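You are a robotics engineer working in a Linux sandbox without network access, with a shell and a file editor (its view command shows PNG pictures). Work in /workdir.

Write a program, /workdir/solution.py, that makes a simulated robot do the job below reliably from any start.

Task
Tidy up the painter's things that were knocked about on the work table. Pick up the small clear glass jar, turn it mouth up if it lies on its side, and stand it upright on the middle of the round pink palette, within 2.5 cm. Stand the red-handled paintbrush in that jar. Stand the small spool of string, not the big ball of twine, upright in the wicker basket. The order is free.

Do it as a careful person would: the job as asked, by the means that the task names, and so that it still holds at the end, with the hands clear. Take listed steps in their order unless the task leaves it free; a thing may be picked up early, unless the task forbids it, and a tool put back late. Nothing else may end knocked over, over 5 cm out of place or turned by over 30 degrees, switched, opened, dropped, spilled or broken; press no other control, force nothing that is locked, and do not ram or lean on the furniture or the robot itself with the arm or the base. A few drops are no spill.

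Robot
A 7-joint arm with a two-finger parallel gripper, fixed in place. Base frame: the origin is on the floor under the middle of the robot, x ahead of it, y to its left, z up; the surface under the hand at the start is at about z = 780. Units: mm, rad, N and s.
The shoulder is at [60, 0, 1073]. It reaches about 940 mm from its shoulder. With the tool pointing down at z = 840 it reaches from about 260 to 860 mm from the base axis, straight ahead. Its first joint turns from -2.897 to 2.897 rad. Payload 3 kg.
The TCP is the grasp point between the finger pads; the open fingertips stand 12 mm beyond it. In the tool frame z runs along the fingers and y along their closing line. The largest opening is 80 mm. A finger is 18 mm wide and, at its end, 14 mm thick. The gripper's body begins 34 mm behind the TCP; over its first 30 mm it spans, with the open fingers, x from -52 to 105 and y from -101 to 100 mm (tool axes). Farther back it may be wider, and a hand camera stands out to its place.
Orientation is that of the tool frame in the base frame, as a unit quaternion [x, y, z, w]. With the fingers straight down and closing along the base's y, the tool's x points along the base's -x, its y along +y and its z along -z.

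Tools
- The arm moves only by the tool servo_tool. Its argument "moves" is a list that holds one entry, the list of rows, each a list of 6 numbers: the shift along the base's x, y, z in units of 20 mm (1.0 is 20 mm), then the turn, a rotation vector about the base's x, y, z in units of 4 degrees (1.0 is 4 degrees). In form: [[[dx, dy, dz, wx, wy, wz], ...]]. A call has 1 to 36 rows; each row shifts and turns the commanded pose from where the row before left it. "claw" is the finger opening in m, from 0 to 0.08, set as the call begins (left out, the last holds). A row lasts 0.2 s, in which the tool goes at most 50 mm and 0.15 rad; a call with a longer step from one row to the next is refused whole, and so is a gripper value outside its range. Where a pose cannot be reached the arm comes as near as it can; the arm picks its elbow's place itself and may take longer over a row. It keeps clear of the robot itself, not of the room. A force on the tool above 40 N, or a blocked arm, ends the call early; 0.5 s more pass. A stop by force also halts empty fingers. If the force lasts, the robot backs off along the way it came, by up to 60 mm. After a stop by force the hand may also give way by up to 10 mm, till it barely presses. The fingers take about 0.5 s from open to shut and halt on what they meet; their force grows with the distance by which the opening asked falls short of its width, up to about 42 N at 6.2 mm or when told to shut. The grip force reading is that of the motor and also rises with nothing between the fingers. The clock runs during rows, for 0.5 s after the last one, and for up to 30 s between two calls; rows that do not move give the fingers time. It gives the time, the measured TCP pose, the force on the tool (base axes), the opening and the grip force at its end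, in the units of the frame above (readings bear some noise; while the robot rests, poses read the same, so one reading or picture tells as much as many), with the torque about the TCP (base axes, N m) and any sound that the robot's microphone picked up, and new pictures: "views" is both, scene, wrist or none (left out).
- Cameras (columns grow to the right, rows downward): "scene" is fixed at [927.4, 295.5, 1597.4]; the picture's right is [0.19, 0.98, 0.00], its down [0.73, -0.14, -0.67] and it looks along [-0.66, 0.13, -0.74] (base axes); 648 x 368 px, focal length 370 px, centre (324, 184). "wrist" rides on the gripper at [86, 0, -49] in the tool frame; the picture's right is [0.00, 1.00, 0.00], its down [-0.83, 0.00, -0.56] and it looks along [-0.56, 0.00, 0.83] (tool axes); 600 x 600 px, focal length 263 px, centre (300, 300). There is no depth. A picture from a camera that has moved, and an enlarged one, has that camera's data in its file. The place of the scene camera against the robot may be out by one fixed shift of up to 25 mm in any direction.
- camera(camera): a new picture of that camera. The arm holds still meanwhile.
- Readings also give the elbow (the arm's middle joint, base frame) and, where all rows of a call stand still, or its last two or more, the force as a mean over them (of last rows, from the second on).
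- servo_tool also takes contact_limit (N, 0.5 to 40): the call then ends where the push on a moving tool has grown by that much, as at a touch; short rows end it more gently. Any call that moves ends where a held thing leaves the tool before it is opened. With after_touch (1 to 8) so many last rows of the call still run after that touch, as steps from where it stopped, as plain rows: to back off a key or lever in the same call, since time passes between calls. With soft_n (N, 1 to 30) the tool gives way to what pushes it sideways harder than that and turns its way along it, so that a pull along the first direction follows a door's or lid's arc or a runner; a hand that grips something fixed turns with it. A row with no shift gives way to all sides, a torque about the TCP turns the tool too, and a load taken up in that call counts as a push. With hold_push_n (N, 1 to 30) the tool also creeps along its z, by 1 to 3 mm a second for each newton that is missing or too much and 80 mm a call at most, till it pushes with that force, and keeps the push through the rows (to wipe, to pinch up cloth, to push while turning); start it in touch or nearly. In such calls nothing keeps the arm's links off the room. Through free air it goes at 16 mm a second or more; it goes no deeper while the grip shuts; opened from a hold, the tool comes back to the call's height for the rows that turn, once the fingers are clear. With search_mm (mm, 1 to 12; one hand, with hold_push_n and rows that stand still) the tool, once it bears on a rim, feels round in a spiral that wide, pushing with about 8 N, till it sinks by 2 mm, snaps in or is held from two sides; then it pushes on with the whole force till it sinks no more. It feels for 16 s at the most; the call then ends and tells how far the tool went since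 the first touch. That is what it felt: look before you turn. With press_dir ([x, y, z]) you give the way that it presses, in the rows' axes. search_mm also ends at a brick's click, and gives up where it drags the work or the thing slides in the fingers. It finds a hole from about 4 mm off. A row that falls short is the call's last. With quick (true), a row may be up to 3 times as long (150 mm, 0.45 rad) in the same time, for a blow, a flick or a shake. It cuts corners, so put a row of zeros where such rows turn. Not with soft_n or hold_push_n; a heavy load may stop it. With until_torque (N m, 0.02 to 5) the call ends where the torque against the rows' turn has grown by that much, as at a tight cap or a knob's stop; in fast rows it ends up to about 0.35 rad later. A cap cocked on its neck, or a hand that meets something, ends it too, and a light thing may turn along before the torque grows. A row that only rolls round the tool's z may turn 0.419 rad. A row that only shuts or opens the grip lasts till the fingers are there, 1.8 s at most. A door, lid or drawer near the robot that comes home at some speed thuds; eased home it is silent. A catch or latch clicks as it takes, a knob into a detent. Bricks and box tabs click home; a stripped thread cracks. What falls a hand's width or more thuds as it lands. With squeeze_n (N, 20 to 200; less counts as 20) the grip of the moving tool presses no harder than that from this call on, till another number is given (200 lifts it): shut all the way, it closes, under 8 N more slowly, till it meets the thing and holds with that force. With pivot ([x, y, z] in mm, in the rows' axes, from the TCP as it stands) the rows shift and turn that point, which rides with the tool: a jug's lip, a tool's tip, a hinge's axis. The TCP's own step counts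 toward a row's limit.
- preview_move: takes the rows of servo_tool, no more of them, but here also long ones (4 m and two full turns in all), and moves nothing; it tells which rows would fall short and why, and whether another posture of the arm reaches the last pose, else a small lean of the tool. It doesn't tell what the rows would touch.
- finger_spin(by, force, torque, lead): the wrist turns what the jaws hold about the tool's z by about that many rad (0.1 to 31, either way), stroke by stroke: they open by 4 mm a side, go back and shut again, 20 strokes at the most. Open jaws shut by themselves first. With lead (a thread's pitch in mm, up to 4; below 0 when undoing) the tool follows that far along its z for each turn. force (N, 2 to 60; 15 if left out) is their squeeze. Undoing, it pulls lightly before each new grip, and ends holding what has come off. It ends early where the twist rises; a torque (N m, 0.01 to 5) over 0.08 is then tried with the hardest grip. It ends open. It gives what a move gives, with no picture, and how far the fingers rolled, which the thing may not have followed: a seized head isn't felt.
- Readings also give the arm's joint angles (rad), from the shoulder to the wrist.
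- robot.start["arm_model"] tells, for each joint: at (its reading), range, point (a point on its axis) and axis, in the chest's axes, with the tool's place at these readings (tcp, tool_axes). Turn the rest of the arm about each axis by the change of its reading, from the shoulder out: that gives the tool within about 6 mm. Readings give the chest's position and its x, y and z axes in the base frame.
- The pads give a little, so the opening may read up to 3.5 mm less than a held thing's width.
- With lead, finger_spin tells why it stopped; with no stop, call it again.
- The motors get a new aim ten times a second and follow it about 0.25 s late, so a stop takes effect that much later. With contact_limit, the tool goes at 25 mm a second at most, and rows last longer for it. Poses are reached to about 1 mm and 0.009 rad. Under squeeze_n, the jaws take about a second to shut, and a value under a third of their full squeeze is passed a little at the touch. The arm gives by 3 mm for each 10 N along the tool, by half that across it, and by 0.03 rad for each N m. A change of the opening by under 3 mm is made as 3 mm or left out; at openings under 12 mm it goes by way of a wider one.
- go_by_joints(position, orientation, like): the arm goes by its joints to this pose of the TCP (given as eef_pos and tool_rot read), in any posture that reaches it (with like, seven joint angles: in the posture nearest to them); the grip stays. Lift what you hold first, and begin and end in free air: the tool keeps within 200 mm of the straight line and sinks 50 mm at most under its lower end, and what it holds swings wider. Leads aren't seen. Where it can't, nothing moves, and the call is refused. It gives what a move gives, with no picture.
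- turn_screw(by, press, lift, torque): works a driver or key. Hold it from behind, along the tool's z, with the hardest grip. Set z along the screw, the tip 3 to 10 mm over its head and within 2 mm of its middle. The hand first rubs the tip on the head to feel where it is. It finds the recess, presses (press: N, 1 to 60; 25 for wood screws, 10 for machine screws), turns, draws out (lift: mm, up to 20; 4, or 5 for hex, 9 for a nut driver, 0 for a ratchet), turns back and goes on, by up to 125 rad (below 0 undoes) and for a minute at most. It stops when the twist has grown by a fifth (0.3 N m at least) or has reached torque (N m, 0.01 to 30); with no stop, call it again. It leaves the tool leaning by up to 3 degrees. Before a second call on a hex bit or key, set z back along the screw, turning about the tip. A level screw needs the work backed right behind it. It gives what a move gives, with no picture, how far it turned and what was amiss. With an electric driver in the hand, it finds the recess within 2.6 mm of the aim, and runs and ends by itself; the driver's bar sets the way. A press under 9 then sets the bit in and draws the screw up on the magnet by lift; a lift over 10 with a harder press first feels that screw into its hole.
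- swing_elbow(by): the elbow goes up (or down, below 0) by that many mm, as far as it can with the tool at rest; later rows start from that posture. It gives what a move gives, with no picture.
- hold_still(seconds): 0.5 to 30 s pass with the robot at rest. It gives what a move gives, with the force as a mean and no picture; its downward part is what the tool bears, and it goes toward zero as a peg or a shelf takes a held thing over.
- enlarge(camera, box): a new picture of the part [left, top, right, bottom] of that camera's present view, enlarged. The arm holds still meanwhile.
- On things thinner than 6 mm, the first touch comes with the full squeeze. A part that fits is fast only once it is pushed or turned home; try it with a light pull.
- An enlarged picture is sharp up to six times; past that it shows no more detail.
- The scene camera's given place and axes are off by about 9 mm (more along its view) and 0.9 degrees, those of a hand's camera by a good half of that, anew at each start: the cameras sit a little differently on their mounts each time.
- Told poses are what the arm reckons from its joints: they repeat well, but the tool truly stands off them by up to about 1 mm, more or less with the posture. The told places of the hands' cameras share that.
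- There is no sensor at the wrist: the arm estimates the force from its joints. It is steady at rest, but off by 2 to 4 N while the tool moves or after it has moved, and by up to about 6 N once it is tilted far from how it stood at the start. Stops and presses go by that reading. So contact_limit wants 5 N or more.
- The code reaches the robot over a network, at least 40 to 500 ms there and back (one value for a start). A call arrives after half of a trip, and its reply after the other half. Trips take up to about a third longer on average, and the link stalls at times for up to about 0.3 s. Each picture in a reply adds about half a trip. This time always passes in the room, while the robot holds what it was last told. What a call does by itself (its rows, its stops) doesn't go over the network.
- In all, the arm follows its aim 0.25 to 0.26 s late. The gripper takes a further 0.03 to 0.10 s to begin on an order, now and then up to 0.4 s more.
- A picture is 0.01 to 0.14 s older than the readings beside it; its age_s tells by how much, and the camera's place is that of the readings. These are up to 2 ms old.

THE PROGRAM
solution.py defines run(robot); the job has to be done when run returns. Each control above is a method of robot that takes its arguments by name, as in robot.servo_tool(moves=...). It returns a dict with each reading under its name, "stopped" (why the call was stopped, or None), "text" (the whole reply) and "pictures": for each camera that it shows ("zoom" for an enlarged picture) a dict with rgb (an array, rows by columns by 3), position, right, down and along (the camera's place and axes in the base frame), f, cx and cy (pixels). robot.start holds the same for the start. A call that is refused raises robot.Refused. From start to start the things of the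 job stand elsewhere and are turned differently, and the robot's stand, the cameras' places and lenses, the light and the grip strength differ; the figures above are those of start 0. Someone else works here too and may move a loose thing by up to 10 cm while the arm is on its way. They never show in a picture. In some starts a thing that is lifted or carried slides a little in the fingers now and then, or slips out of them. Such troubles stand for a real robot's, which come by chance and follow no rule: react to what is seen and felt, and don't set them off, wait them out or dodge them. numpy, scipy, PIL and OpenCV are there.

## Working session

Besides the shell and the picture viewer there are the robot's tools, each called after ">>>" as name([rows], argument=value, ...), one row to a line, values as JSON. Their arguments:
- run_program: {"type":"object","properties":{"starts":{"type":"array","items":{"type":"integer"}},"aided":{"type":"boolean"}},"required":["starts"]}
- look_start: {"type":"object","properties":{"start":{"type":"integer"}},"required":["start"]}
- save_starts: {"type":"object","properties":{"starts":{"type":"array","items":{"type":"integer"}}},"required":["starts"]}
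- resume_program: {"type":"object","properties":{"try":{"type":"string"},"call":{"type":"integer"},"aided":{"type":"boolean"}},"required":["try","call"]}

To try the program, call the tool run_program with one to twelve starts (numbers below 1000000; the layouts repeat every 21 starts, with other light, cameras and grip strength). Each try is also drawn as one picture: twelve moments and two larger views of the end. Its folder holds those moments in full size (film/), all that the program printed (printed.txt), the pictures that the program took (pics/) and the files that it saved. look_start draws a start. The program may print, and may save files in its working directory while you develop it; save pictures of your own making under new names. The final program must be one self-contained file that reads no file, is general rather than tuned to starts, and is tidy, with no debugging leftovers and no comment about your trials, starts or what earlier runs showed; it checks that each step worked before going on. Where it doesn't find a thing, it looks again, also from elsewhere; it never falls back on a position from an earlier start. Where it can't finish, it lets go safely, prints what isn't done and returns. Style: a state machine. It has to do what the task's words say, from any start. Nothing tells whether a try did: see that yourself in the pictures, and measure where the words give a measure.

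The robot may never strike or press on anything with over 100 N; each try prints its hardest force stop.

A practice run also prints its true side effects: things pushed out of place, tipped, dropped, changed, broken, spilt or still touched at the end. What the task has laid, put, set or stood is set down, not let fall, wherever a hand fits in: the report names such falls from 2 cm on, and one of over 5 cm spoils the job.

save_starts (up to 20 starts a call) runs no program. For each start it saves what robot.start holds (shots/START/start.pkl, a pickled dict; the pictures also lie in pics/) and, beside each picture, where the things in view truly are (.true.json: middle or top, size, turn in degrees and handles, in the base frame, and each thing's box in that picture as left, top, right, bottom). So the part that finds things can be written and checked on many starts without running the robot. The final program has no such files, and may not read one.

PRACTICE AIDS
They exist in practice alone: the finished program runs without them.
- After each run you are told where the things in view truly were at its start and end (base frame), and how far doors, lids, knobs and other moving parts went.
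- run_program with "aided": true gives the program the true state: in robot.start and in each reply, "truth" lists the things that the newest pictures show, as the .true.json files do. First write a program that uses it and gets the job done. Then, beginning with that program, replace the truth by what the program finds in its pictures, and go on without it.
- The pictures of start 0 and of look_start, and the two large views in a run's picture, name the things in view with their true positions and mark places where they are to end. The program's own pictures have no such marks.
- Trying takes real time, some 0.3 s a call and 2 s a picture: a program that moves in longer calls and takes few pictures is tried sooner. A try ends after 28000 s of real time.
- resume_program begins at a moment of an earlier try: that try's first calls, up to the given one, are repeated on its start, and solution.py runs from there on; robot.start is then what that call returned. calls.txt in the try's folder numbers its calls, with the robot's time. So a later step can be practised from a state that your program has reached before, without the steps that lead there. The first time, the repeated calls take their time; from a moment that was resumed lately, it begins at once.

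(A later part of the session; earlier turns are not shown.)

```bash
cd /workdir && cat src/c_plan.py
```

```text
# ---------------------------------------------------------------------------------- planning

class Room:
    """What stands on the table: the job's things, and whatever else no picture sees past."""

    STEP, REACH, HEIGHT = 8.0, 760.0, 260.0

    def __init__(self, views, centre, things):
        self.things = things
        grid = floor_grid(centre, self.REACH, self.STEP)
        top = table_top(views, grid)
        tops = patterned_tops(views, floor_grid(centre, self.REACH, 4.0))
        floors = [self.free_down_to(view, tops) for view in views]

        def hidden(points):
            return np.all([view.sample(floor, view.project(points), 0) < TABLE + self.HEIGHT
                           - points[..., 2] for view, floor in zip(views, floors)], axis=0)

        feet = ndimage.binary_opening(top & hidden(grid + self.STEP * UP), np.ones((2, 2)))
        from_feet = ndimage.distance_transform_edt(~feet) * self.STEP
        heights = np.arange(self.STEP, self.HEIGHT, self.STEP)
        solid = np.zeros(top.shape + heights.shape, bool)
        for k, height in enumerate(heights):
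            cells = from_feet <= 0.4 * min(height, 150)
            solid[cells, k] = hidden(grid[cells] + height * UP)
        solid = ndimage.binary_propagation(solid & (heights == self.STEP), mask=solid)
        self.origin = grid[0, 0] + self.STEP * UP
        self.clutter = (ndimage.distance_transform_edt(~solid) - 0.5) * self.STEP
        self.inland = ndimage.distance_transform_edt(top)[..., None] * self.STEP

    def free_down_to(self, view, tops):
        """For each pixel, how far down from the top of the map its ray is known to be free."""
        depth = np.zeros(view.clear.shape, np.float32)
        pixels = view.project(tops)
        shown = view.sees(pixels)
        columns, rows = pixels[shown].astype(int).T
        np.maximum.at(depth, (rows, columns), TABLE + self.HEIGHT - 6 - tops[shown, 2])
        depth = cv2.morphologyEx(depth, cv2.MORPH_CLOSE, disc(6))
        covers = [view.cover_of(shape, rod, 5) for shape, rod in self.things.items()]
        depth[np.any(covers + [view.maps["flat"] > 0.5], axis=0)] = self.HEIGHT
        return depth * view.clear

    def lookup(self, field, points):
        cells = np.moveaxis((points - self.origin) / self.STEP, -1, 0)
        return ndimage.map_coordinates(field, cells, order=1, mode="nearest")

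    def gap(self, points, ignore=(), table=True):
        """The least distance from each set of points to anything in the room."""
        height = points[..., 2] - TABLE
        gaps = [self.lookup(self.clutter, points) + np.maximum(height - self.HEIGHT, 0)]
        gaps += [distance_to(shape, rod, points) for shape, rod in self.things.items()
                 if shape not in ignore]
        return np.min(gaps + [height] * table, axis=(0, -1))


class Arm:
    """A model of the arm that follows tool paths, to rank them before any is tried."""

    LENGTH, STRAIGHT_ELBOW = 400.0, 0.5

    def __init__(self, start):
        model = start["arm_model"]
        self.at, self.axes = np.array(model["at"]), np.array(model["axis"])
        self.points = np.array(model["point"]) + start["chest position"]
        self.low, self.high = np.array(model["range"]).T
        self.low[3] = max(self.low[3], self.STRAIGHT_ELBOW)
        self.tcp = np.array(start["eef_pos"])
        self.tool = Rotation.from_quat(start["tool_rot"]).as_matrix()
        self.shoulder = self.points[1]

    def chain(self, joints):
        turn, shift = np.tile(np.eye(3), (len(joints), 1, 1)), np.zeros((len(joints), 3))
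        axes, points = [], []
        for axis, point, angle in zip(self.axes, self.points, (joints - self.at).T):
            axes.append(turn @ axis)
            points.append(turn @ point + shift)
            turn = turn @ Rotation.from_rotvec(np.outer(angle, unit(axis))).as_matrix()
            shift = points[-1] - turn @ point
        return np.stack(axes, 1), np.stack(points, 1), turn @ self.tcp + shift, turn @ self.tool

    def follow(self, joints, paths):
        """Joint angles, joint places and the tool's miss (mm) at each pose of each path."""
        joints = np.tile(joints, (len(paths), 1))
        record = []
        for poses in np.swapaxes(paths, 0, 1):
            wanted = tool_axes(poses)
            for attempt in range(4):
                axes, points, tcp, tool = self.chain(joints)
                error = np.c_[(poses[:, :3] - tcp) / self.LENGTH,
                              np.cross(tool, wanted, axis=1).sum(2) / 2]
                if attempt == 3:
                    break
                jacobian = np.concatenate(
                    [np.cross(axes, tcp[:, None] - points) / self.LENGTH, axes], 2)
                transposed = np.swapaxes(jacobian, 1, 2)
                pull = 0.15 * (ramp(joints - self.low, 0.5, 0) - ramp(self.high - joints, 0.5, 0))
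                rest = error[..., None] - transposed @ pull[..., None]
                step = jacobian @ np.linalg.solve(transposed @ jacobian + 2e-4 * np.eye(6), rest)
                joints = np.clip(joints + np.clip(pull + step[..., 0], -0.3, 0.3),
                                 self.low, self.high)
            record.append((joints, points, self.LENGTH * np.linalg.norm(error, axis=1)))
        return [np.stack(column, 1) for column in zip(*record)]

    def strain(self, joints, paths, room, judged_from=0):
        """A cost for nearness to the joints' ends and to the room; infinite if out of reach."""
        angles, places, miss = (part[:, judged_from:] for part in self.follow(joints, paths))
        slack = np.minimum(angles - self.low, self.high - angles).min(1)
        elbow, wrist = places[:, :, 3], places[:, :, 4]
        links = np.stack([wrist, places[:, :, 6], (2 * wrist + elbow) / 3, elbow], 2)
        gap = room.gap(links).min(1) - 62
        cost = np.sum(6 * ramp(slack, 0.45, 0) ** 2, 1) + 4 * ramp(gap, 40, 0) ** 2
        return np.where((miss.max(1) < 4) & (slack.min(1) > 0.03) & (gap > 0), cost, np.inf)

    def arc(self, start, goal, count):
        """Poses from start to goal, going round the shoulder. Takes arrays of poses too."""
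        def polar(pose):
            rel = pose[..., :3] - self.shoulder
            return np.concatenate([np.stack([level_distance(rel, 0), bearing(rel)], -1),
                                   pose[..., 2:]], -1)[..., None, :]

        share = np.linspace(0, 1, count)[:, None]
        path = polar(start) * (1 - share) + polar(goal) * share
        path[..., :2] = self.shoulder[:2] + path[..., :1] * np.stack(
            [np.cos(path[..., 1]), np.sin(path[..., 1])], -1)
        return path

    def headings(self, point, only=None):
        """The headings that the last joint may allow at a point; else those equal to only."""
        inward = bearing(point - self.shoulder) + np.pi
        turns = (np.arange(-self.high[6], -self.low[6], 0.26) if only is None
                 else wrap(only - inward) + 2 * np.pi * np.arange(-1, 2))
        return inward + turns[(turns > -self.high[6] - 0.6) & (turns < -self.low[6] + 0.6)]


Load = namedtuple("Load", "shape hold")
Plan = namedtuple("Plan", "cost grasp load setting home")

OPENING = {JAR: FULL_OPENING, SPOOL: 72.0, BRUSH: 40.0}
STAND_OFF = 85.0


def tightness(gap, least=3.0):
    return np.where(gap > least, 5 * ramp(gap, 25, 0) ** 2, np.inf)


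class Planner:
    """Chooses how to grasp a thing, how to set it down, and the way between."""

    def __init__(self, arm, room):
        self.arm, self.room = arm, room

    def route(self, start, goal, load=None, margin=30.0):
        """The lowest way from start to goal that clears the room by the margin."""
        path = self.arm.arc(start, goal, 17)
        points = [HAND, *finger_parts(FULL_OPENING)] + ([surface_points(*load)] if load else [])
        rises = np.arange(0, 330, 15.0)
        gaps = self.room.gap(to_world(path, np.vstack(points))[:, None] + rises[:, None, None] * UP,
                             ignore=[load.shape] if load else [])
        heights = path[:, 2] + np.max((gaps < margin) * (rises + 15), axis=1)
        for a, b in itertools.combinations(range(len(path)), 2):
            heights[a:b + 1] = np.maximum(heights[a:b + 1],
                                          np.linspace(heights[a], heights[b], b - a + 1))
        path[:, 2] = heights
        return np.vstack([start, path, goal])

    def lifted_clear(self, pose, load=None, margin=30.0):
        return self.route(pose, pose, load, margin)[1]

    def grasps(self, shape, rod):
        """Sets of poses that hold a thing alike, each with a cost for how poor that hold is."""
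        if abs(rod.axis[2]) > 0.8 and shape is not BRUSH:
            end = station(rod, shape.length) if rod.axis[2] > 0 else rod.foot
            leans, depths = {SPOOL: ((0, -10, -17, -23, -30), (5, 9, 15)),
                             JAR: ((0, -15, 15, -45, 40), (24,))}[shape]
            for lean, depth in itertools.product(np.radians(leans), depths):
                poses = self.poses_on(shape, end, UP, np.pi / 2 - abs(lean), depth, lean,
                                      self.arm.headings(end))
                yield poses, (3 if shape is JAR else 1) * abs(lean) + 4 * ramp(depth, 15, 0)
            return
        slants, depths = {SPOOL: ((30, 45, 55), (28,)), JAR: ((0, 30, 37, 45, 52), (42,)),
                          BRUSH: ((0, 8, 15, 22, 30), (74, 90))}[shape]
        ends = [(station(rod, shape.length), rod.axis)] + [(rod.foot, -rod.axis)] * (shape is SPOOL)
        for (end, out), side, slant, depth in itertools.product(ends, (1, -1), np.radians(slants),
                                                                depths):
            lean = side * (slant - np.arcsin(out[2]))
            headings = self.arm.headings(end, only=bearing(side * out))
            blinded = shape is BRUSH and side > 0
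            yield (self.poses_on(shape, end, out, slant, depth, lean, headings),
                   (depth - depths[0]) / 16 + 6 * blinded)

    @staticmethod
    def poses_on(shape, end, out, slant, depth, lean, headings):
        """Poses that take a thing at most this far from an end, without the palm meeting it."""
        bite = 6.0 if shape is JAR and slant < 1.2 else 0.0
        if shape is not BRUSH and slant > 0:
            depth = min(depth, (31 + bite - shape.radius * np.cos(slant)) / np.sin(slant))
        point = end - depth * out
        lowest = TABLE + 1.5 + 12 * np.cos(lean) + 9 * abs(np.sin(lean))
        poses = np.array([(*point, heading, lean) for heading in headings])
        return backed(poses, max(bite, (lowest - point[2]) / np.cos(lean)))

    def settings(self, load, home):
        """Poses that set a held thing down, at its home or on the table, with their costs."""
        shape, hold = load
        lean, anchor = np.arctan2(-hold.axis[0], -hold.axis[2]), hold.foot
        if home:
            base = self.room.things[HOME_OF[shape]]
            inward = -level(bearing(base.foot - self.arm.shoulder))
            spots = [(station(base, HOME_OF[shape].floor) + short * inward, short / 30)
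                     for short in ((0, 14, 26, 36, 46) if shape is SPOOL else (0,))]
        else:
            spots = self.free_spots(shape)
            if shape is not SPOOL:
                lean, anchor = wrap(lean - np.sign(lean) * np.pi / 2), middle(shape, hold)
                spots = [(spot + shape.flank[0][1] * UP, cost) for spot, cost in spots]
        rows = [(*spot, heading, lean, cost) for spot, cost in spots if abs(lean) < 1.65
                for heading in self.arm.headings(spot)]
        poses, cost = np.hsplit(np.array(rows).reshape(-1, 6), [5])
        poses[:, :3] -= tool_axes(poses) @ anchor
        under = (HOME_OF[shape], PALETTE) if home else ()
        cost = cost[:, 0] + self.crowding(shape, poses) + tightness(self.room.gap(
            to_world(poses, surface_points(*load)), [shape, *under], table=False), 0)
        if not home and shape is not SPOOL:
            beyond = to_world(poses, station(hold, shape.length + np.array([40.0, 100.0])))
            outward = unit(poses[:, :2] - self.arm.shoulder[:2])
            cost += 4 * np.abs(np.sum((tool_axes(poses) @ hold.axis)[:, :2] * outward, 1))
            cost += 5 * ramp(self.room.gap(beyond + 40 * UP, [shape], table=False), 100, 0)
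        return poses, cost

    def free_spots(self, shape, count=6):
        """Open places on the table near a thing, with costs."""
        now = middle(shape, self.room.things[shape])
        spots = floor_grid(now, 280, 40).reshape(-1, 3)
        space = np.minimum(self.room.gap(spots[:, None] + 15 * UP, [shape], table=False),
                           self.room.lookup(self.room.inland, spots))
        cost = (level_distance(spots, now) / 150 + 6 * ramp(space, 140, 50)
                + np.abs(level_distance(spots, self.arm.shoulder) - 500) / 70)
        return [(spots[k], cost[k]) for k in np.argsort(cost + 100 * (space < 60))[:count]
                if space[k] >= 60]

    def crowding(self, shape, poses):
        """A cost for how near the open hand comes to the room at and just before poses."""
        near = np.stack([backed(poses, distance) for distance in (0, 25, 55)], 1)
        hand = self.room.gap(to_world(near, HAND), [shape])
        fingers = self.room.gap(to_world(near, np.vstack(finger_parts(OPENING[shape]))), [shape],
                                table=False)
        return tightness(np.minimum(hand, fingers).min(1), 1.0)

    def with_strain(self, poses, cost, pose, joints):
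        """Add what it costs the arm to be at the poses; drop those that it can't take."""
        poses, cost = poses[np.isfinite(cost)], cost[np.isfinite(cost)]
        if len(poses):
            cost = cost + self.arm.strain(joints, self.arm.arc(pose, poses, 16), self.room, 15)
        return poses[np.isfinite(cost)], cost[np.isfinite(cost)]

    def plans(self, shape, home, pose, joints):
        """Ways to move a thing, best first, each with the whole path of the hand."""
        rod, plans = self.room.things[shape], []
        for grasps, flaw in self.grasps(shape, rod):
            load = Load(shape, rod_in_tool(grasps[0], rod))
            if shape is SPOOL and load.hold.axis[2] > 0:
                load = Load(shape, Rod(station(load.hold, shape.length), -load.hold.axis))
            cost = flaw + self.crowding(shape, grasps)
            if shape is BRUSH:
                cost += tightness(distance_to(shape, rod, to_world(grasps, HAND)).min(1) + 6)
            grasps, grasp_cost = self.with_strain(grasps, cost, pose, joints)
            if not len(grasps):
                continue
            settings, set_cost = self.with_strain(*self.settings(load, home), pose, joints)
            cost = (grasp_cost[:, None] + set_cost + 0.1 * np.abs(grasps[:, None, 3] - pose[3])
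                    + 0.5 * np.abs(grasps[:, None, 3] - settings[:, 3]))
            for g, s in zip(*np.unravel_index(np.argsort(cost, axis=None)[:6], cost.shape)):
                plans.append(Plan(cost[g, s], grasps[g], load, settings[s], home))
        plans = sorted(plans, key=lambda plan: plan.cost)[:24]
        paths = [np.vstack([self.route(pose, backed(plan.grasp, STAND_OFF)), plan.grasp,
                            self.delivery(plan.grasp, plan)]) for plan in plans]
        return self.ranked(plans, paths, joints)

    def replans(self, plan, pose, joints):
        """Ways to set down what is held, best first, each with the rest of the path."""
        settings, cost = self.with_strain(*self.settings(plan.load, plan.home), pose, joints)
        cost += 1.5 * np.abs(settings[:, 3] - plan.setting[3])
        plans = [plan._replace(cost=cost[k], setting=settings[k]) for k in np.argsort(cost)[:8]]
        return self.ranked(plans, [self.delivery(pose, other) for other in plans], joints)

    def delivery(self, start, plan):
        return np.vstack([self.route(start, self.hover(plan), plan.load, 20), plan.setting,
                          backed(plan.setting, STAND_OFF)])

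    def hover(self, plan):
        """The pose from which the thing goes straight down to its place."""
        rim = HOME_OF[plan.load.shape].length if plan.home else 0
        return shifted(plan.setting, (rim + 20) * UP)

    def ranked(self, plans, paths, joints):
        if not plans:
            return []
        dense = np.array([resampled(path, 90) for path in paths])
        cost = [plan.cost for plan in plans] + self.arm.strain(joints, dense, self.room)
        return [(plans[k], paths[k]) for k in np.argsort(cost) if np.isfinite(cost[k])]


def path_marks(path):
    """The distance along a path at each of its poses; a radian counts as 300 mm."""
    steps = np.diff(path, axis=0)
    return np.append(0, np.cumsum(np.maximum(np.linalg.norm(steps[:, :3], axis=1),
                                             300 * np.linalg.norm(steps[:, 3:], axis=1)) + 1e-6))


def resampled(path, count, eased=False):
    """So many poses along a path, without its first; eased, they crowd toward its ends."""
    marks, share = path_marks(path), np.arange(1, count + 1) / count
    if eased:
        share = share - 0.3 * np.sin(2 * np.pi * share) / (2 * np.pi)
    return np.stack([np.interp(share * marks[-1], marks, column) for column in path.T], 1)
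```

```bash
cd /workdir && cat src/d_job.py
```

```text
# ------------------------------------------------------------------------------------ motion

class Interrupted(Exception):
    """A move did not go as it was meant to."""


class Hand:
    """Moves the tool, works the fingers and takes the pictures."""

    MAX_ROWS, REST = 36, [0.0] * 6

    def __init__(self, robot, shoulder):
        self.robot, self.reply = robot, robot.start
        self.heading = (bearing(np.array(self.reply["eef_pos"]) - shoulder) + np.pi
                        - self.joints[6])
        self.mount = Mount()
        self.view = View(self.reply, self.mount.error, (230, 190, 95))
        self.mount.learn(self.view)

    @property
    def joints(self):
        return np.array(self.reply["joint angles"])

    @property
    def opening(self):
        return self.reply["width"]

    @property
    def pose(self):
        x, y, z = Rotation.from_quat(self.reply["tool_rot"]).as_matrix().T
        heading = self.heading + wrap(np.arctan2(y[0], -y[1]) - self.heading)
        return np.array([*self.reply["eef_pos"], heading, np.arctan2(-x[2], -z[2])])

    def rows(self, poses):
        places = np.vstack([self.reply["eef_pos"], poses[:, :3]])
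        turns = Rotation.concatenate([Rotation.from_quat([self.reply["tool_rot"]]),
                                      Rotation.from_matrix(tool_axes(poses))])
        return np.c_[np.diff(places, axis=0) / 20,
                     (turns[1:] * turns[:-1].inv()).as_rotvec(degrees=True) / 4].tolist()

    def servo(self, rows, **options):
        last_joint = self.joints[6] - self.joints[0] - self.joints[2]
        heading = self.pose[3]
        try:
            self.reply = self.robot.servo_tool(moves=[rows], **options)
        except self.robot.Refused as refusal:
            raise Interrupted(str(refusal)) from refusal
        self.heading = heading + last_joint - (self.joints[6] - self.joints[0] - self.joints[2])
        return self.reply["stopped"]

    def can_follow(self, path):
        try:
            preview = self.robot.preview_move(moves=[self.rows(resampled(path, self.MAX_ROWS))])
        except self.robot.Refused:
            return False
        return not str(preview.get("would fall short", "")).startswith("row")

    def glide(self, path, stride=32.0, **options):
        """Go along a path, by at most about this many mm in a row."""
        path = np.vstack([self.pose, path])
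        poses = resampled(path, int(path_marks(path)[-1] / stride) + 2, eased=True)
        for part in np.array_split(poses, (len(poses) - 1) // self.MAX_ROWS + 1):
            if stopped := self.servo(self.rows(part), **options):
                raise Interrupted(stopped)
        if np.linalg.norm(self.pose[:3] - path[-1, :3]) > 6:
            raise Interrupted("the arm fell short")

    def feel_to(self, pose, stride, limit=7.0):
        """Creep to a pose, but stop at a touch. Tells how many mm were left."""
        path = np.vstack([self.pose, pose])
        count = min(int(path_marks(path)[-1] / stride) + 1, self.MAX_ROWS)
        self.servo(self.rows(resampled(path, count)), contact_limit=limit)
        return np.linalg.norm(self.pose[:3] - pose[:3])

    def set_fingers(self, opening, rows=3):
        self.servo([self.REST] * rows, claw=opening / 1000)

    def look(self):
        self.reply = {**self.reply, **self.robot.camera(camera="wrist")}
        self.view = View(self.reply, self.mount.error, self.view.table)
        return self.view


# ----------------------------------------------------------------------------------- the job

class State(Enum):
    SURVEY = auto()
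    CHOOSE = auto()
    INSPECT = auto()
    PREPARE = auto()
    APPROACH = auto()
    GRASP = auto()
    CARRY = auto()
    SET_DOWN = auto()
    PUT_BACK = auto()
    RELEASE = auto()
    RECOVER = auto()
    FINISH = auto()
    END = auto()


GOOD_SCORE = {PALETTE: 0.3, BASKET: 0.5, BRUSH: 0.35, JAR: 0.4, SPOOL: 0.5}
WORDS = {SPOOL: "the spool does not stand in the basket",
         JAR: "the jar does not stand on the middle of the palette",
         BRUSH: "the brush does not stand in the jar"}


class Job:
    MAX_STEPS, MAX_TRIES, MAX_CARRIES = 220, 7, 5

    def __init__(self, robot):
        self.arm = Arm(robot.start)
        self.hand = Hand(robot, self.arm.shoulder)
        self.centre = self.work_centre(robot.start)
        self.things, self.views, self.tries = {}, [], Counter()
        self.planner = self.shape = self.plan = self.load = None
        self.carries = 0

    def run(self):
        state = State.SURVEY
        for step in itertools.count():
            if step == self.MAX_STEPS:
                state = State.FINISH
            if state is State.END:
                return
            try:
                state = getattr(self, state.name.lower())()
            except Interrupted as trouble:
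                print(f"{state.name.lower()} was interrupted: {trouble}")
                state = State.END if state is State.FINISH else State.RECOVER

    def work_centre(self, start):
        """Where to begin looking: toward the pink in the scene picture, or under the hand."""
        picture, point = start["pictures"]["scene"], np.array(start["eef_pos"])
        table = table_colour(picture["rgb"])
        if table is not None:
            count, _, stats, middles = cv2.connectedComponentsWithStats(
                (colour_maps(picture["rgb"], table)["pink"] > 0.9).astype(np.uint8))
            if count > 1:
                column, row = middles[1 + np.argmax(stats[1:, cv2.CC_STAT_AREA])]
                ray = (picture["f"] * picture["along"] + (column - picture["cx"]) * picture["right"]
                       + (row - picture["cy"]) * picture["down"])
                pink = picture["position"] + ray * (TABLE - picture["position"][2]) / ray[2]
                if level_distance(pink, self.arm.shoulder) < 900:
                    point = pink
        return self.arm.shoulder + 500 * level(bearing(point - self.arm.shoulder))

    def travel(self, goal, **options):
        start = self.hand.pose
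        if self.load:
            self.hand.glide(self.planner.route(start, goal, self.load, 20), 24, **options)
        elif self.planner:
            self.hand.glide(self.planner.route(start, goal), **options)
        else:
            self.hand.glide(self.arm.arc(start, goal, 9), **options)

    def look_from(self, eye, lean):
        pose = np.array([*eye, bearing(eye - self.arm.shoulder) + np.pi, lean])
        pose[:3] -= tool_axes(pose) @ CAMERA
        self.travel(self.planner.lifted_clear(pose) if self.planner else pose,
                    claw=FULL_OPENING / 1000)
        view = self.hand.look()
        self.hand.mount.learn(view)
        view.remount(self.hand.mount.error)
        self.views.append(view)
        return view

    def sweep(self, stops):
        """Look from high up, at stops given as (turn from the centre, distance, lean)."""
        ahead = bearing(self.centre - self.arm.shoulder)
        if bearing(self.hand.pose[:3] - self.arm.shoulder) > ahead:
            stops = stops[::-1]
        for turn, distance, lean in stops:
            eye = self.arm.shoulder + distance * level(ahead + turn)
            self.look_from(np.append(eye[:2], TABLE + 480), lean)

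    def look_closely(self, shape):
        """Two near views of a thing, one from either side; other sides at each new try."""
        rod, retry = self.things[shape], self.tries[self.shape] - 1
        point, height = middle(shape, rod), 340 if shape is BASKET else 250
        outward = level(bearing(point - self.arm.shoulder))
        aside = bearing(rod.axis) if shape is JAR and abs(rod.axis[2]) < 0.7 else bearing(outward) + np.pi / 2
        aside = (70 + 25 * min(retry, 2)) * level(aside + 1.1 * retry)
        views = []
        for side in sorted((-1, 1), key=lambda s: s * aside @ (point - self.hand.pose[:3])):
            rel = point + side * aside - self.arm.shoulder
            distance = np.clip(level_distance(rel, 0) - 20, 290, 620)
            eye = np.append((self.arm.shoulder + distance * level(bearing(rel)))[:2], TABLE + height)
            lean = np.arctan2((point - eye) @ outward, height) - 0.33
            views.append(self.look_from(eye, np.clip(lean, -0.35, 0.2)))
        return views

    def find_all(self):
        grid = floor_grid(self.centre, Room.REACH, 4.0)
        on_table = ndimage.binary_dilation(table_top(self.views, grid), iterations=3)
        before, self.things = self.things, {}
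        for shape in (PALETTE, BASKET, SPOOL, JAR, BRUSH):
            allowed = level_distance(grid, self.arm.shoulder) < (1050 if shape is BASKET else 830)
            if shape is SPOOL and BASKET in self.things:
                allowed |= level_distance(grid, self.things[BASKET].foot) < 80
            found = search(shape, self.views, grid, on_table & allowed, self.things)
            if shape in before:
                again = refit(shape, before[shape], self.views, self.things)
                far = found.rod and level_distance(found.rod.foot, again.rod.foot) > 200
                if again.score > max(found.score - (0.25 if far else 0.03), GOOD_SCORE[shape]):
                    found = again
            if found.score > GOOD_SCORE[shape]:
                self.things[shape] = found.rod

    def find_again(self, shape, views, tolerance=0.0):
        """Update a thing from near views. Tells how far it has moved, or None if it is gone."""
        rod, single = self.things[shape], len(views) == 1
        found = refit(shape, rod, views, self.things)
        if not single or found.score < 0.6:
            grid = floor_grid(middle(shape, rod), 150 + shape.length / 2 + shape.radius, 4.0)
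            other = search(shape, views, grid, level_distance(grid, middle(shape, rod)) < 160,
                           self.things)
            if other.score > (max(found.score + 0.1, 0.55) if single else found.score + 0.01):
                found = other
        if found.score < GOOD_SCORE[shape]:
            return None
        moved = displacement(shape, found.rod, rod)
        if moved > tolerance:
            self.things[shape] = found.rod
        return moved

    def is_home(self, shape):
        if shape not in self.things or HOME_OF[shape] not in self.things:
            return False
        rod, base = self.things[shape], self.things[HOME_OF[shape]]
        off = level_distance(rod.foot, base.foot)
        if shape is BRUSH:
            at_rim = station(rod, (JAR.length - JAR.floor) / max(rod.axis[2], 0.1))
            return is_upright(base) and max(off, level_distance(at_rim, base.foot)) < JAR.radius + 4
        return is_upright(rod) and off < (65 if shape is SPOOL else 19)

    def survey(self):
        self.views = []
        self.sweep([(-0.6, 430, -0.2), (-0.1, 520, 0.0), (0.1, 320, -0.33), (0.6, 430, -0.2)])
        self.find_all()
        if len(self.things) < len(SHAPES):
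            self.sweep([(-1.1, 460, -0.15), (-0.35, 590, 0.05), (0.35, 590, 0.05),
                        (1.1, 460, -0.15)])
            self.find_all()
        self.planner = Planner(self.arm, Room(self.views, self.centre, self.things))
        return State.CHOOSE

    def choose(self):
        ready = [shape for shape in LOOSE
                 if shape in self.things and HOME_OF[shape] in self.things
                 and not self.is_home(shape) and self.tries[shape] < self.MAX_TRIES
                 and (shape is not BRUSH or self.is_home(JAR))]
        if not ready:
            self.tries[None] += 1
            unsure = len(self.things) < len(SHAPES) and self.tries[None] < 2
            return State.SURVEY if unsure else State.FINISH
        self.shape = min(ready, key=lambda shape: self.tries[shape] // 3)
        self.tries[self.shape] += 1
        return State.INSPECT

    def inspect(self):
        for shape in (HOME_OF[self.shape], self.shape):
            if self.find_again(shape, self.look_closely(shape)) is None:
                del self.things[shape]
                return State.SURVEY
        if self.is_home(self.shape):
            return State.CHOOSE
        self.planner = Planner(self.arm, Room(self.views, self.centre, self.things))
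        return State.PREPARE

    def first_possible(self, ways):
        return next((plan for plan, path in ways[:8] if self.hand.can_follow(path)), None)

    def prepare(self):
        for home in (True, False):
            self.plan = self.first_possible(
                self.planner.plans(self.shape, home, self.hand.pose, self.hand.joints))
            if self.plan:
                return State.APPROACH
        return State.CHOOSE

    def approach(self):
        rod = self.things[self.shape]
        self.travel(backed(self.plan.grasp, STAND_OFF), claw=OPENING[self.shape] / 1000)
        moved = self.find_again(self.shape, [self.hand.look()])
        if moved is None or moved > 8:
            self.withdraw(0)
            return State.SURVEY
        shift = middle(self.shape, self.things[self.shape]) - middle(self.shape, rod)
        self.plan = self.plan._replace(grasp=shifted(self.plan.grasp, shift * (1, 1, 0)))
        return State.GRASP

    def holds(self):
        return abs(self.hand.opening - 2 * self.shape.flank[0][1]) < 7

    def grasp(self):
        self.hand.glide(backed(self.plan.grasp, 60), 12)
        self.reach(backed(self.plan.grasp, 36))
        expected = rod_in_tool(self.hand.pose, self.things[self.shape])
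        found = fit_in_hand(self.shape, expected, self.hand.look())
        if found is None or np.linalg.norm(middle(self.shape, found) - middle(self.shape, expected)) > 12:
            raise Interrupted("the thing is not before the fingers")
        self.reach(self.plan.grasp)
        self.hand.set_fingers(0, 5)
        if not self.holds():
            raise Interrupted(f"the fingers closed to {self.hand.opening} mm")
        self.load, self.carries = self.plan.load, 0
        self.hand.glide(shifted(self.hand.pose, 20 * UP), 8)
        self.check_hold()
        return State.CARRY

    def reach(self, pose):
        if self.hand.feel_to(pose, 4.5) > 4:
            raise Interrupted("the hand met something")

    def check_hold(self):
        """Look at the held thing and learn how it sits in the fingers now."""
        view = self.hand.look()
        if not self.holds():
            raise Interrupted("the thing has left the fingers")
        bristles_hide_it = self.shape is BRUSH and self.load.hold.axis[0] > 0
        if not bristles_hide_it:
            self.load = Load(self.shape, fit_in_hand(*self.load, view) or self.load.hold)
        view.hide(self.shape, rod_in_world(self.hand.pose, self.load.hold))

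    def sight_of_home(self, poses):
        """How much of the rim of the thing's home shows from poses, and how steeply."""
        base, view = HOME_OF[self.shape], self.hand.view
        rim = (rim_points(base, self.things[base]) - poses[:, None, :3]) @ tool_axes(poses)
        sight = tool_axes(poses)[:, 2, None] @ unit(CAMERA - rim.mean(1))[..., None]
        return view.sees(view.project(view.tcp + rim @ view.tool.T)).mean(1), sight[:, 0, 0]

    def lookout(self):
        """A pose near the hover from which the camera sees the thing's home."""
        hover = self.planner.hover(self.plan)
        ahead, aside = level(hover[3]), level(hover[3] + np.pi / 2)
        poses = hover + np.array([
            (*(a * ahead + b * aside + up * UP), 0, tilt * (self.plan.grasp[4] - hover[4]))
            for a, b, up, tilt in itertools.product(range(-150, 151, 50), (-70, 0, 70),
                                                    (0, 40, 80), (0, 0.5, 0.75, 1))])
        seen, steep = self.sight_of_home(poses)
        fussy = HOME_OF[self.shape] is JAR
        cost = (np.linalg.norm((poses - hover) * (1, 1, 2, 0, 100), axis=1) / 100
                + 12 * ramp(seen, 1.0 if fussy else 0.55, 0) + 12 * fussy * (1 - steep))
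        points = to_world(poses, np.vstack([HAND, surface_points(*self.load)]))
        cost += tightness(self.planner.room.gap(points, [self.shape]), 15)
        best = np.argsort(cost)[:20]
        poses, cost = self.planner.with_strain(poses[best], cost[best], self.hand.pose,
                                               self.hand.joints)
        return poses[np.argmin(cost)] if len(poses) else hover

    def home_has_moved(self):
        """Look for the held thing's home, if it is in view."""
        if not self.plan.home or self.sight_of_home(self.hand.pose[None])[0] < 0.4:
            return False
        moved = self.find_again(HOME_OF[self.shape], [self.hand.view], 10)
        if moved is None and self.tries[self.shape] < 3:
            self.carries = self.MAX_CARRIES
            raise Interrupted("the place to set it on is gone")
        return moved is not None and moved > 10

    def replan(self):
        plan = self.first_possible(self.planner.replans(self.plan._replace(load=self.load),
                                                        self.hand.pose, self.hand.joints))
        if plan is None:
            raise Interrupted("no way to set it down")
        self.plan = plan

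    def carry(self):
        self.carries += 1
        if self.carries > self.MAX_CARRIES:
            return State.PUT_BACK
        self.travel(self.lookout() if self.plan.home else self.planner.hover(self.plan))
        self.check_hold()
        moved = self.home_has_moved()
        self.replan()
        return State.CARRY if moved else State.SET_DOWN

    def set_down(self):
        self.travel(self.planner.hover(self.plan))
        self.check_hold()
        if self.shape is not BRUSH and self.home_has_moved():
            self.replan()
            return State.CARRY
        if displacement(self.shape, self.load.hold, self.plan.load.hold) > 4:
            self.replan()
            self.travel(self.planner.hover(self.plan))
        self.lower_onto(self.plan.setting)
        return State.RELEASE

    def lower_onto(self, setting):
        """Go down until the thing bears on something, about where it should."""
        self.reach(shifted(setting, 14 * UP))
        for _ in range(2):
            left = self.hand.feel_to(shifted(setting, -16 * UP), 1.5, 6)
            if left < 21:
                break
        if not self.holds():
            raise Interrupted("the thing has left the fingers")
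        self.hand.look()

    def put_back(self):
        self.travel(shifted(self.plan.grasp, 40 * UP))
        self.hand.feel_to(shifted(self.plan.grasp, -3 * UP), 2)
        return State.RELEASE

    def withdraw(self, distance=STAND_OFF):
        pose = backed(self.hand.pose, distance)
        self.hand.glide(np.array([pose, self.planner.lifted_clear(pose)]), 14)

    def release(self):
        self.things[self.shape] = rod_in_world(self.hand.pose, self.load.hold)
        self.hand.set_fingers(OPENING[self.shape], 5)
        self.load = None
        self.withdraw()
        return State.SURVEY

    def recover(self):
        if self.load and self.holds():
            self.hand.glide(self.planner.lifted_clear(self.hand.pose, self.load), 10)
            return State.CARRY
        self.load = None
        self.hand.set_fingers(OPENING.get(self.shape, FULL_OPENING))
        if self.planner:
            self.withdraw(50)
        return State.SURVEY

    def finish(self):
        left = [WORDS[shape] for shape in LOOSE if not self.is_home(shape)]
        print("Not done: " + "; ".join(left) if left else "Done.")
        return State.END


def run(robot):
    Job(robot).run()
```

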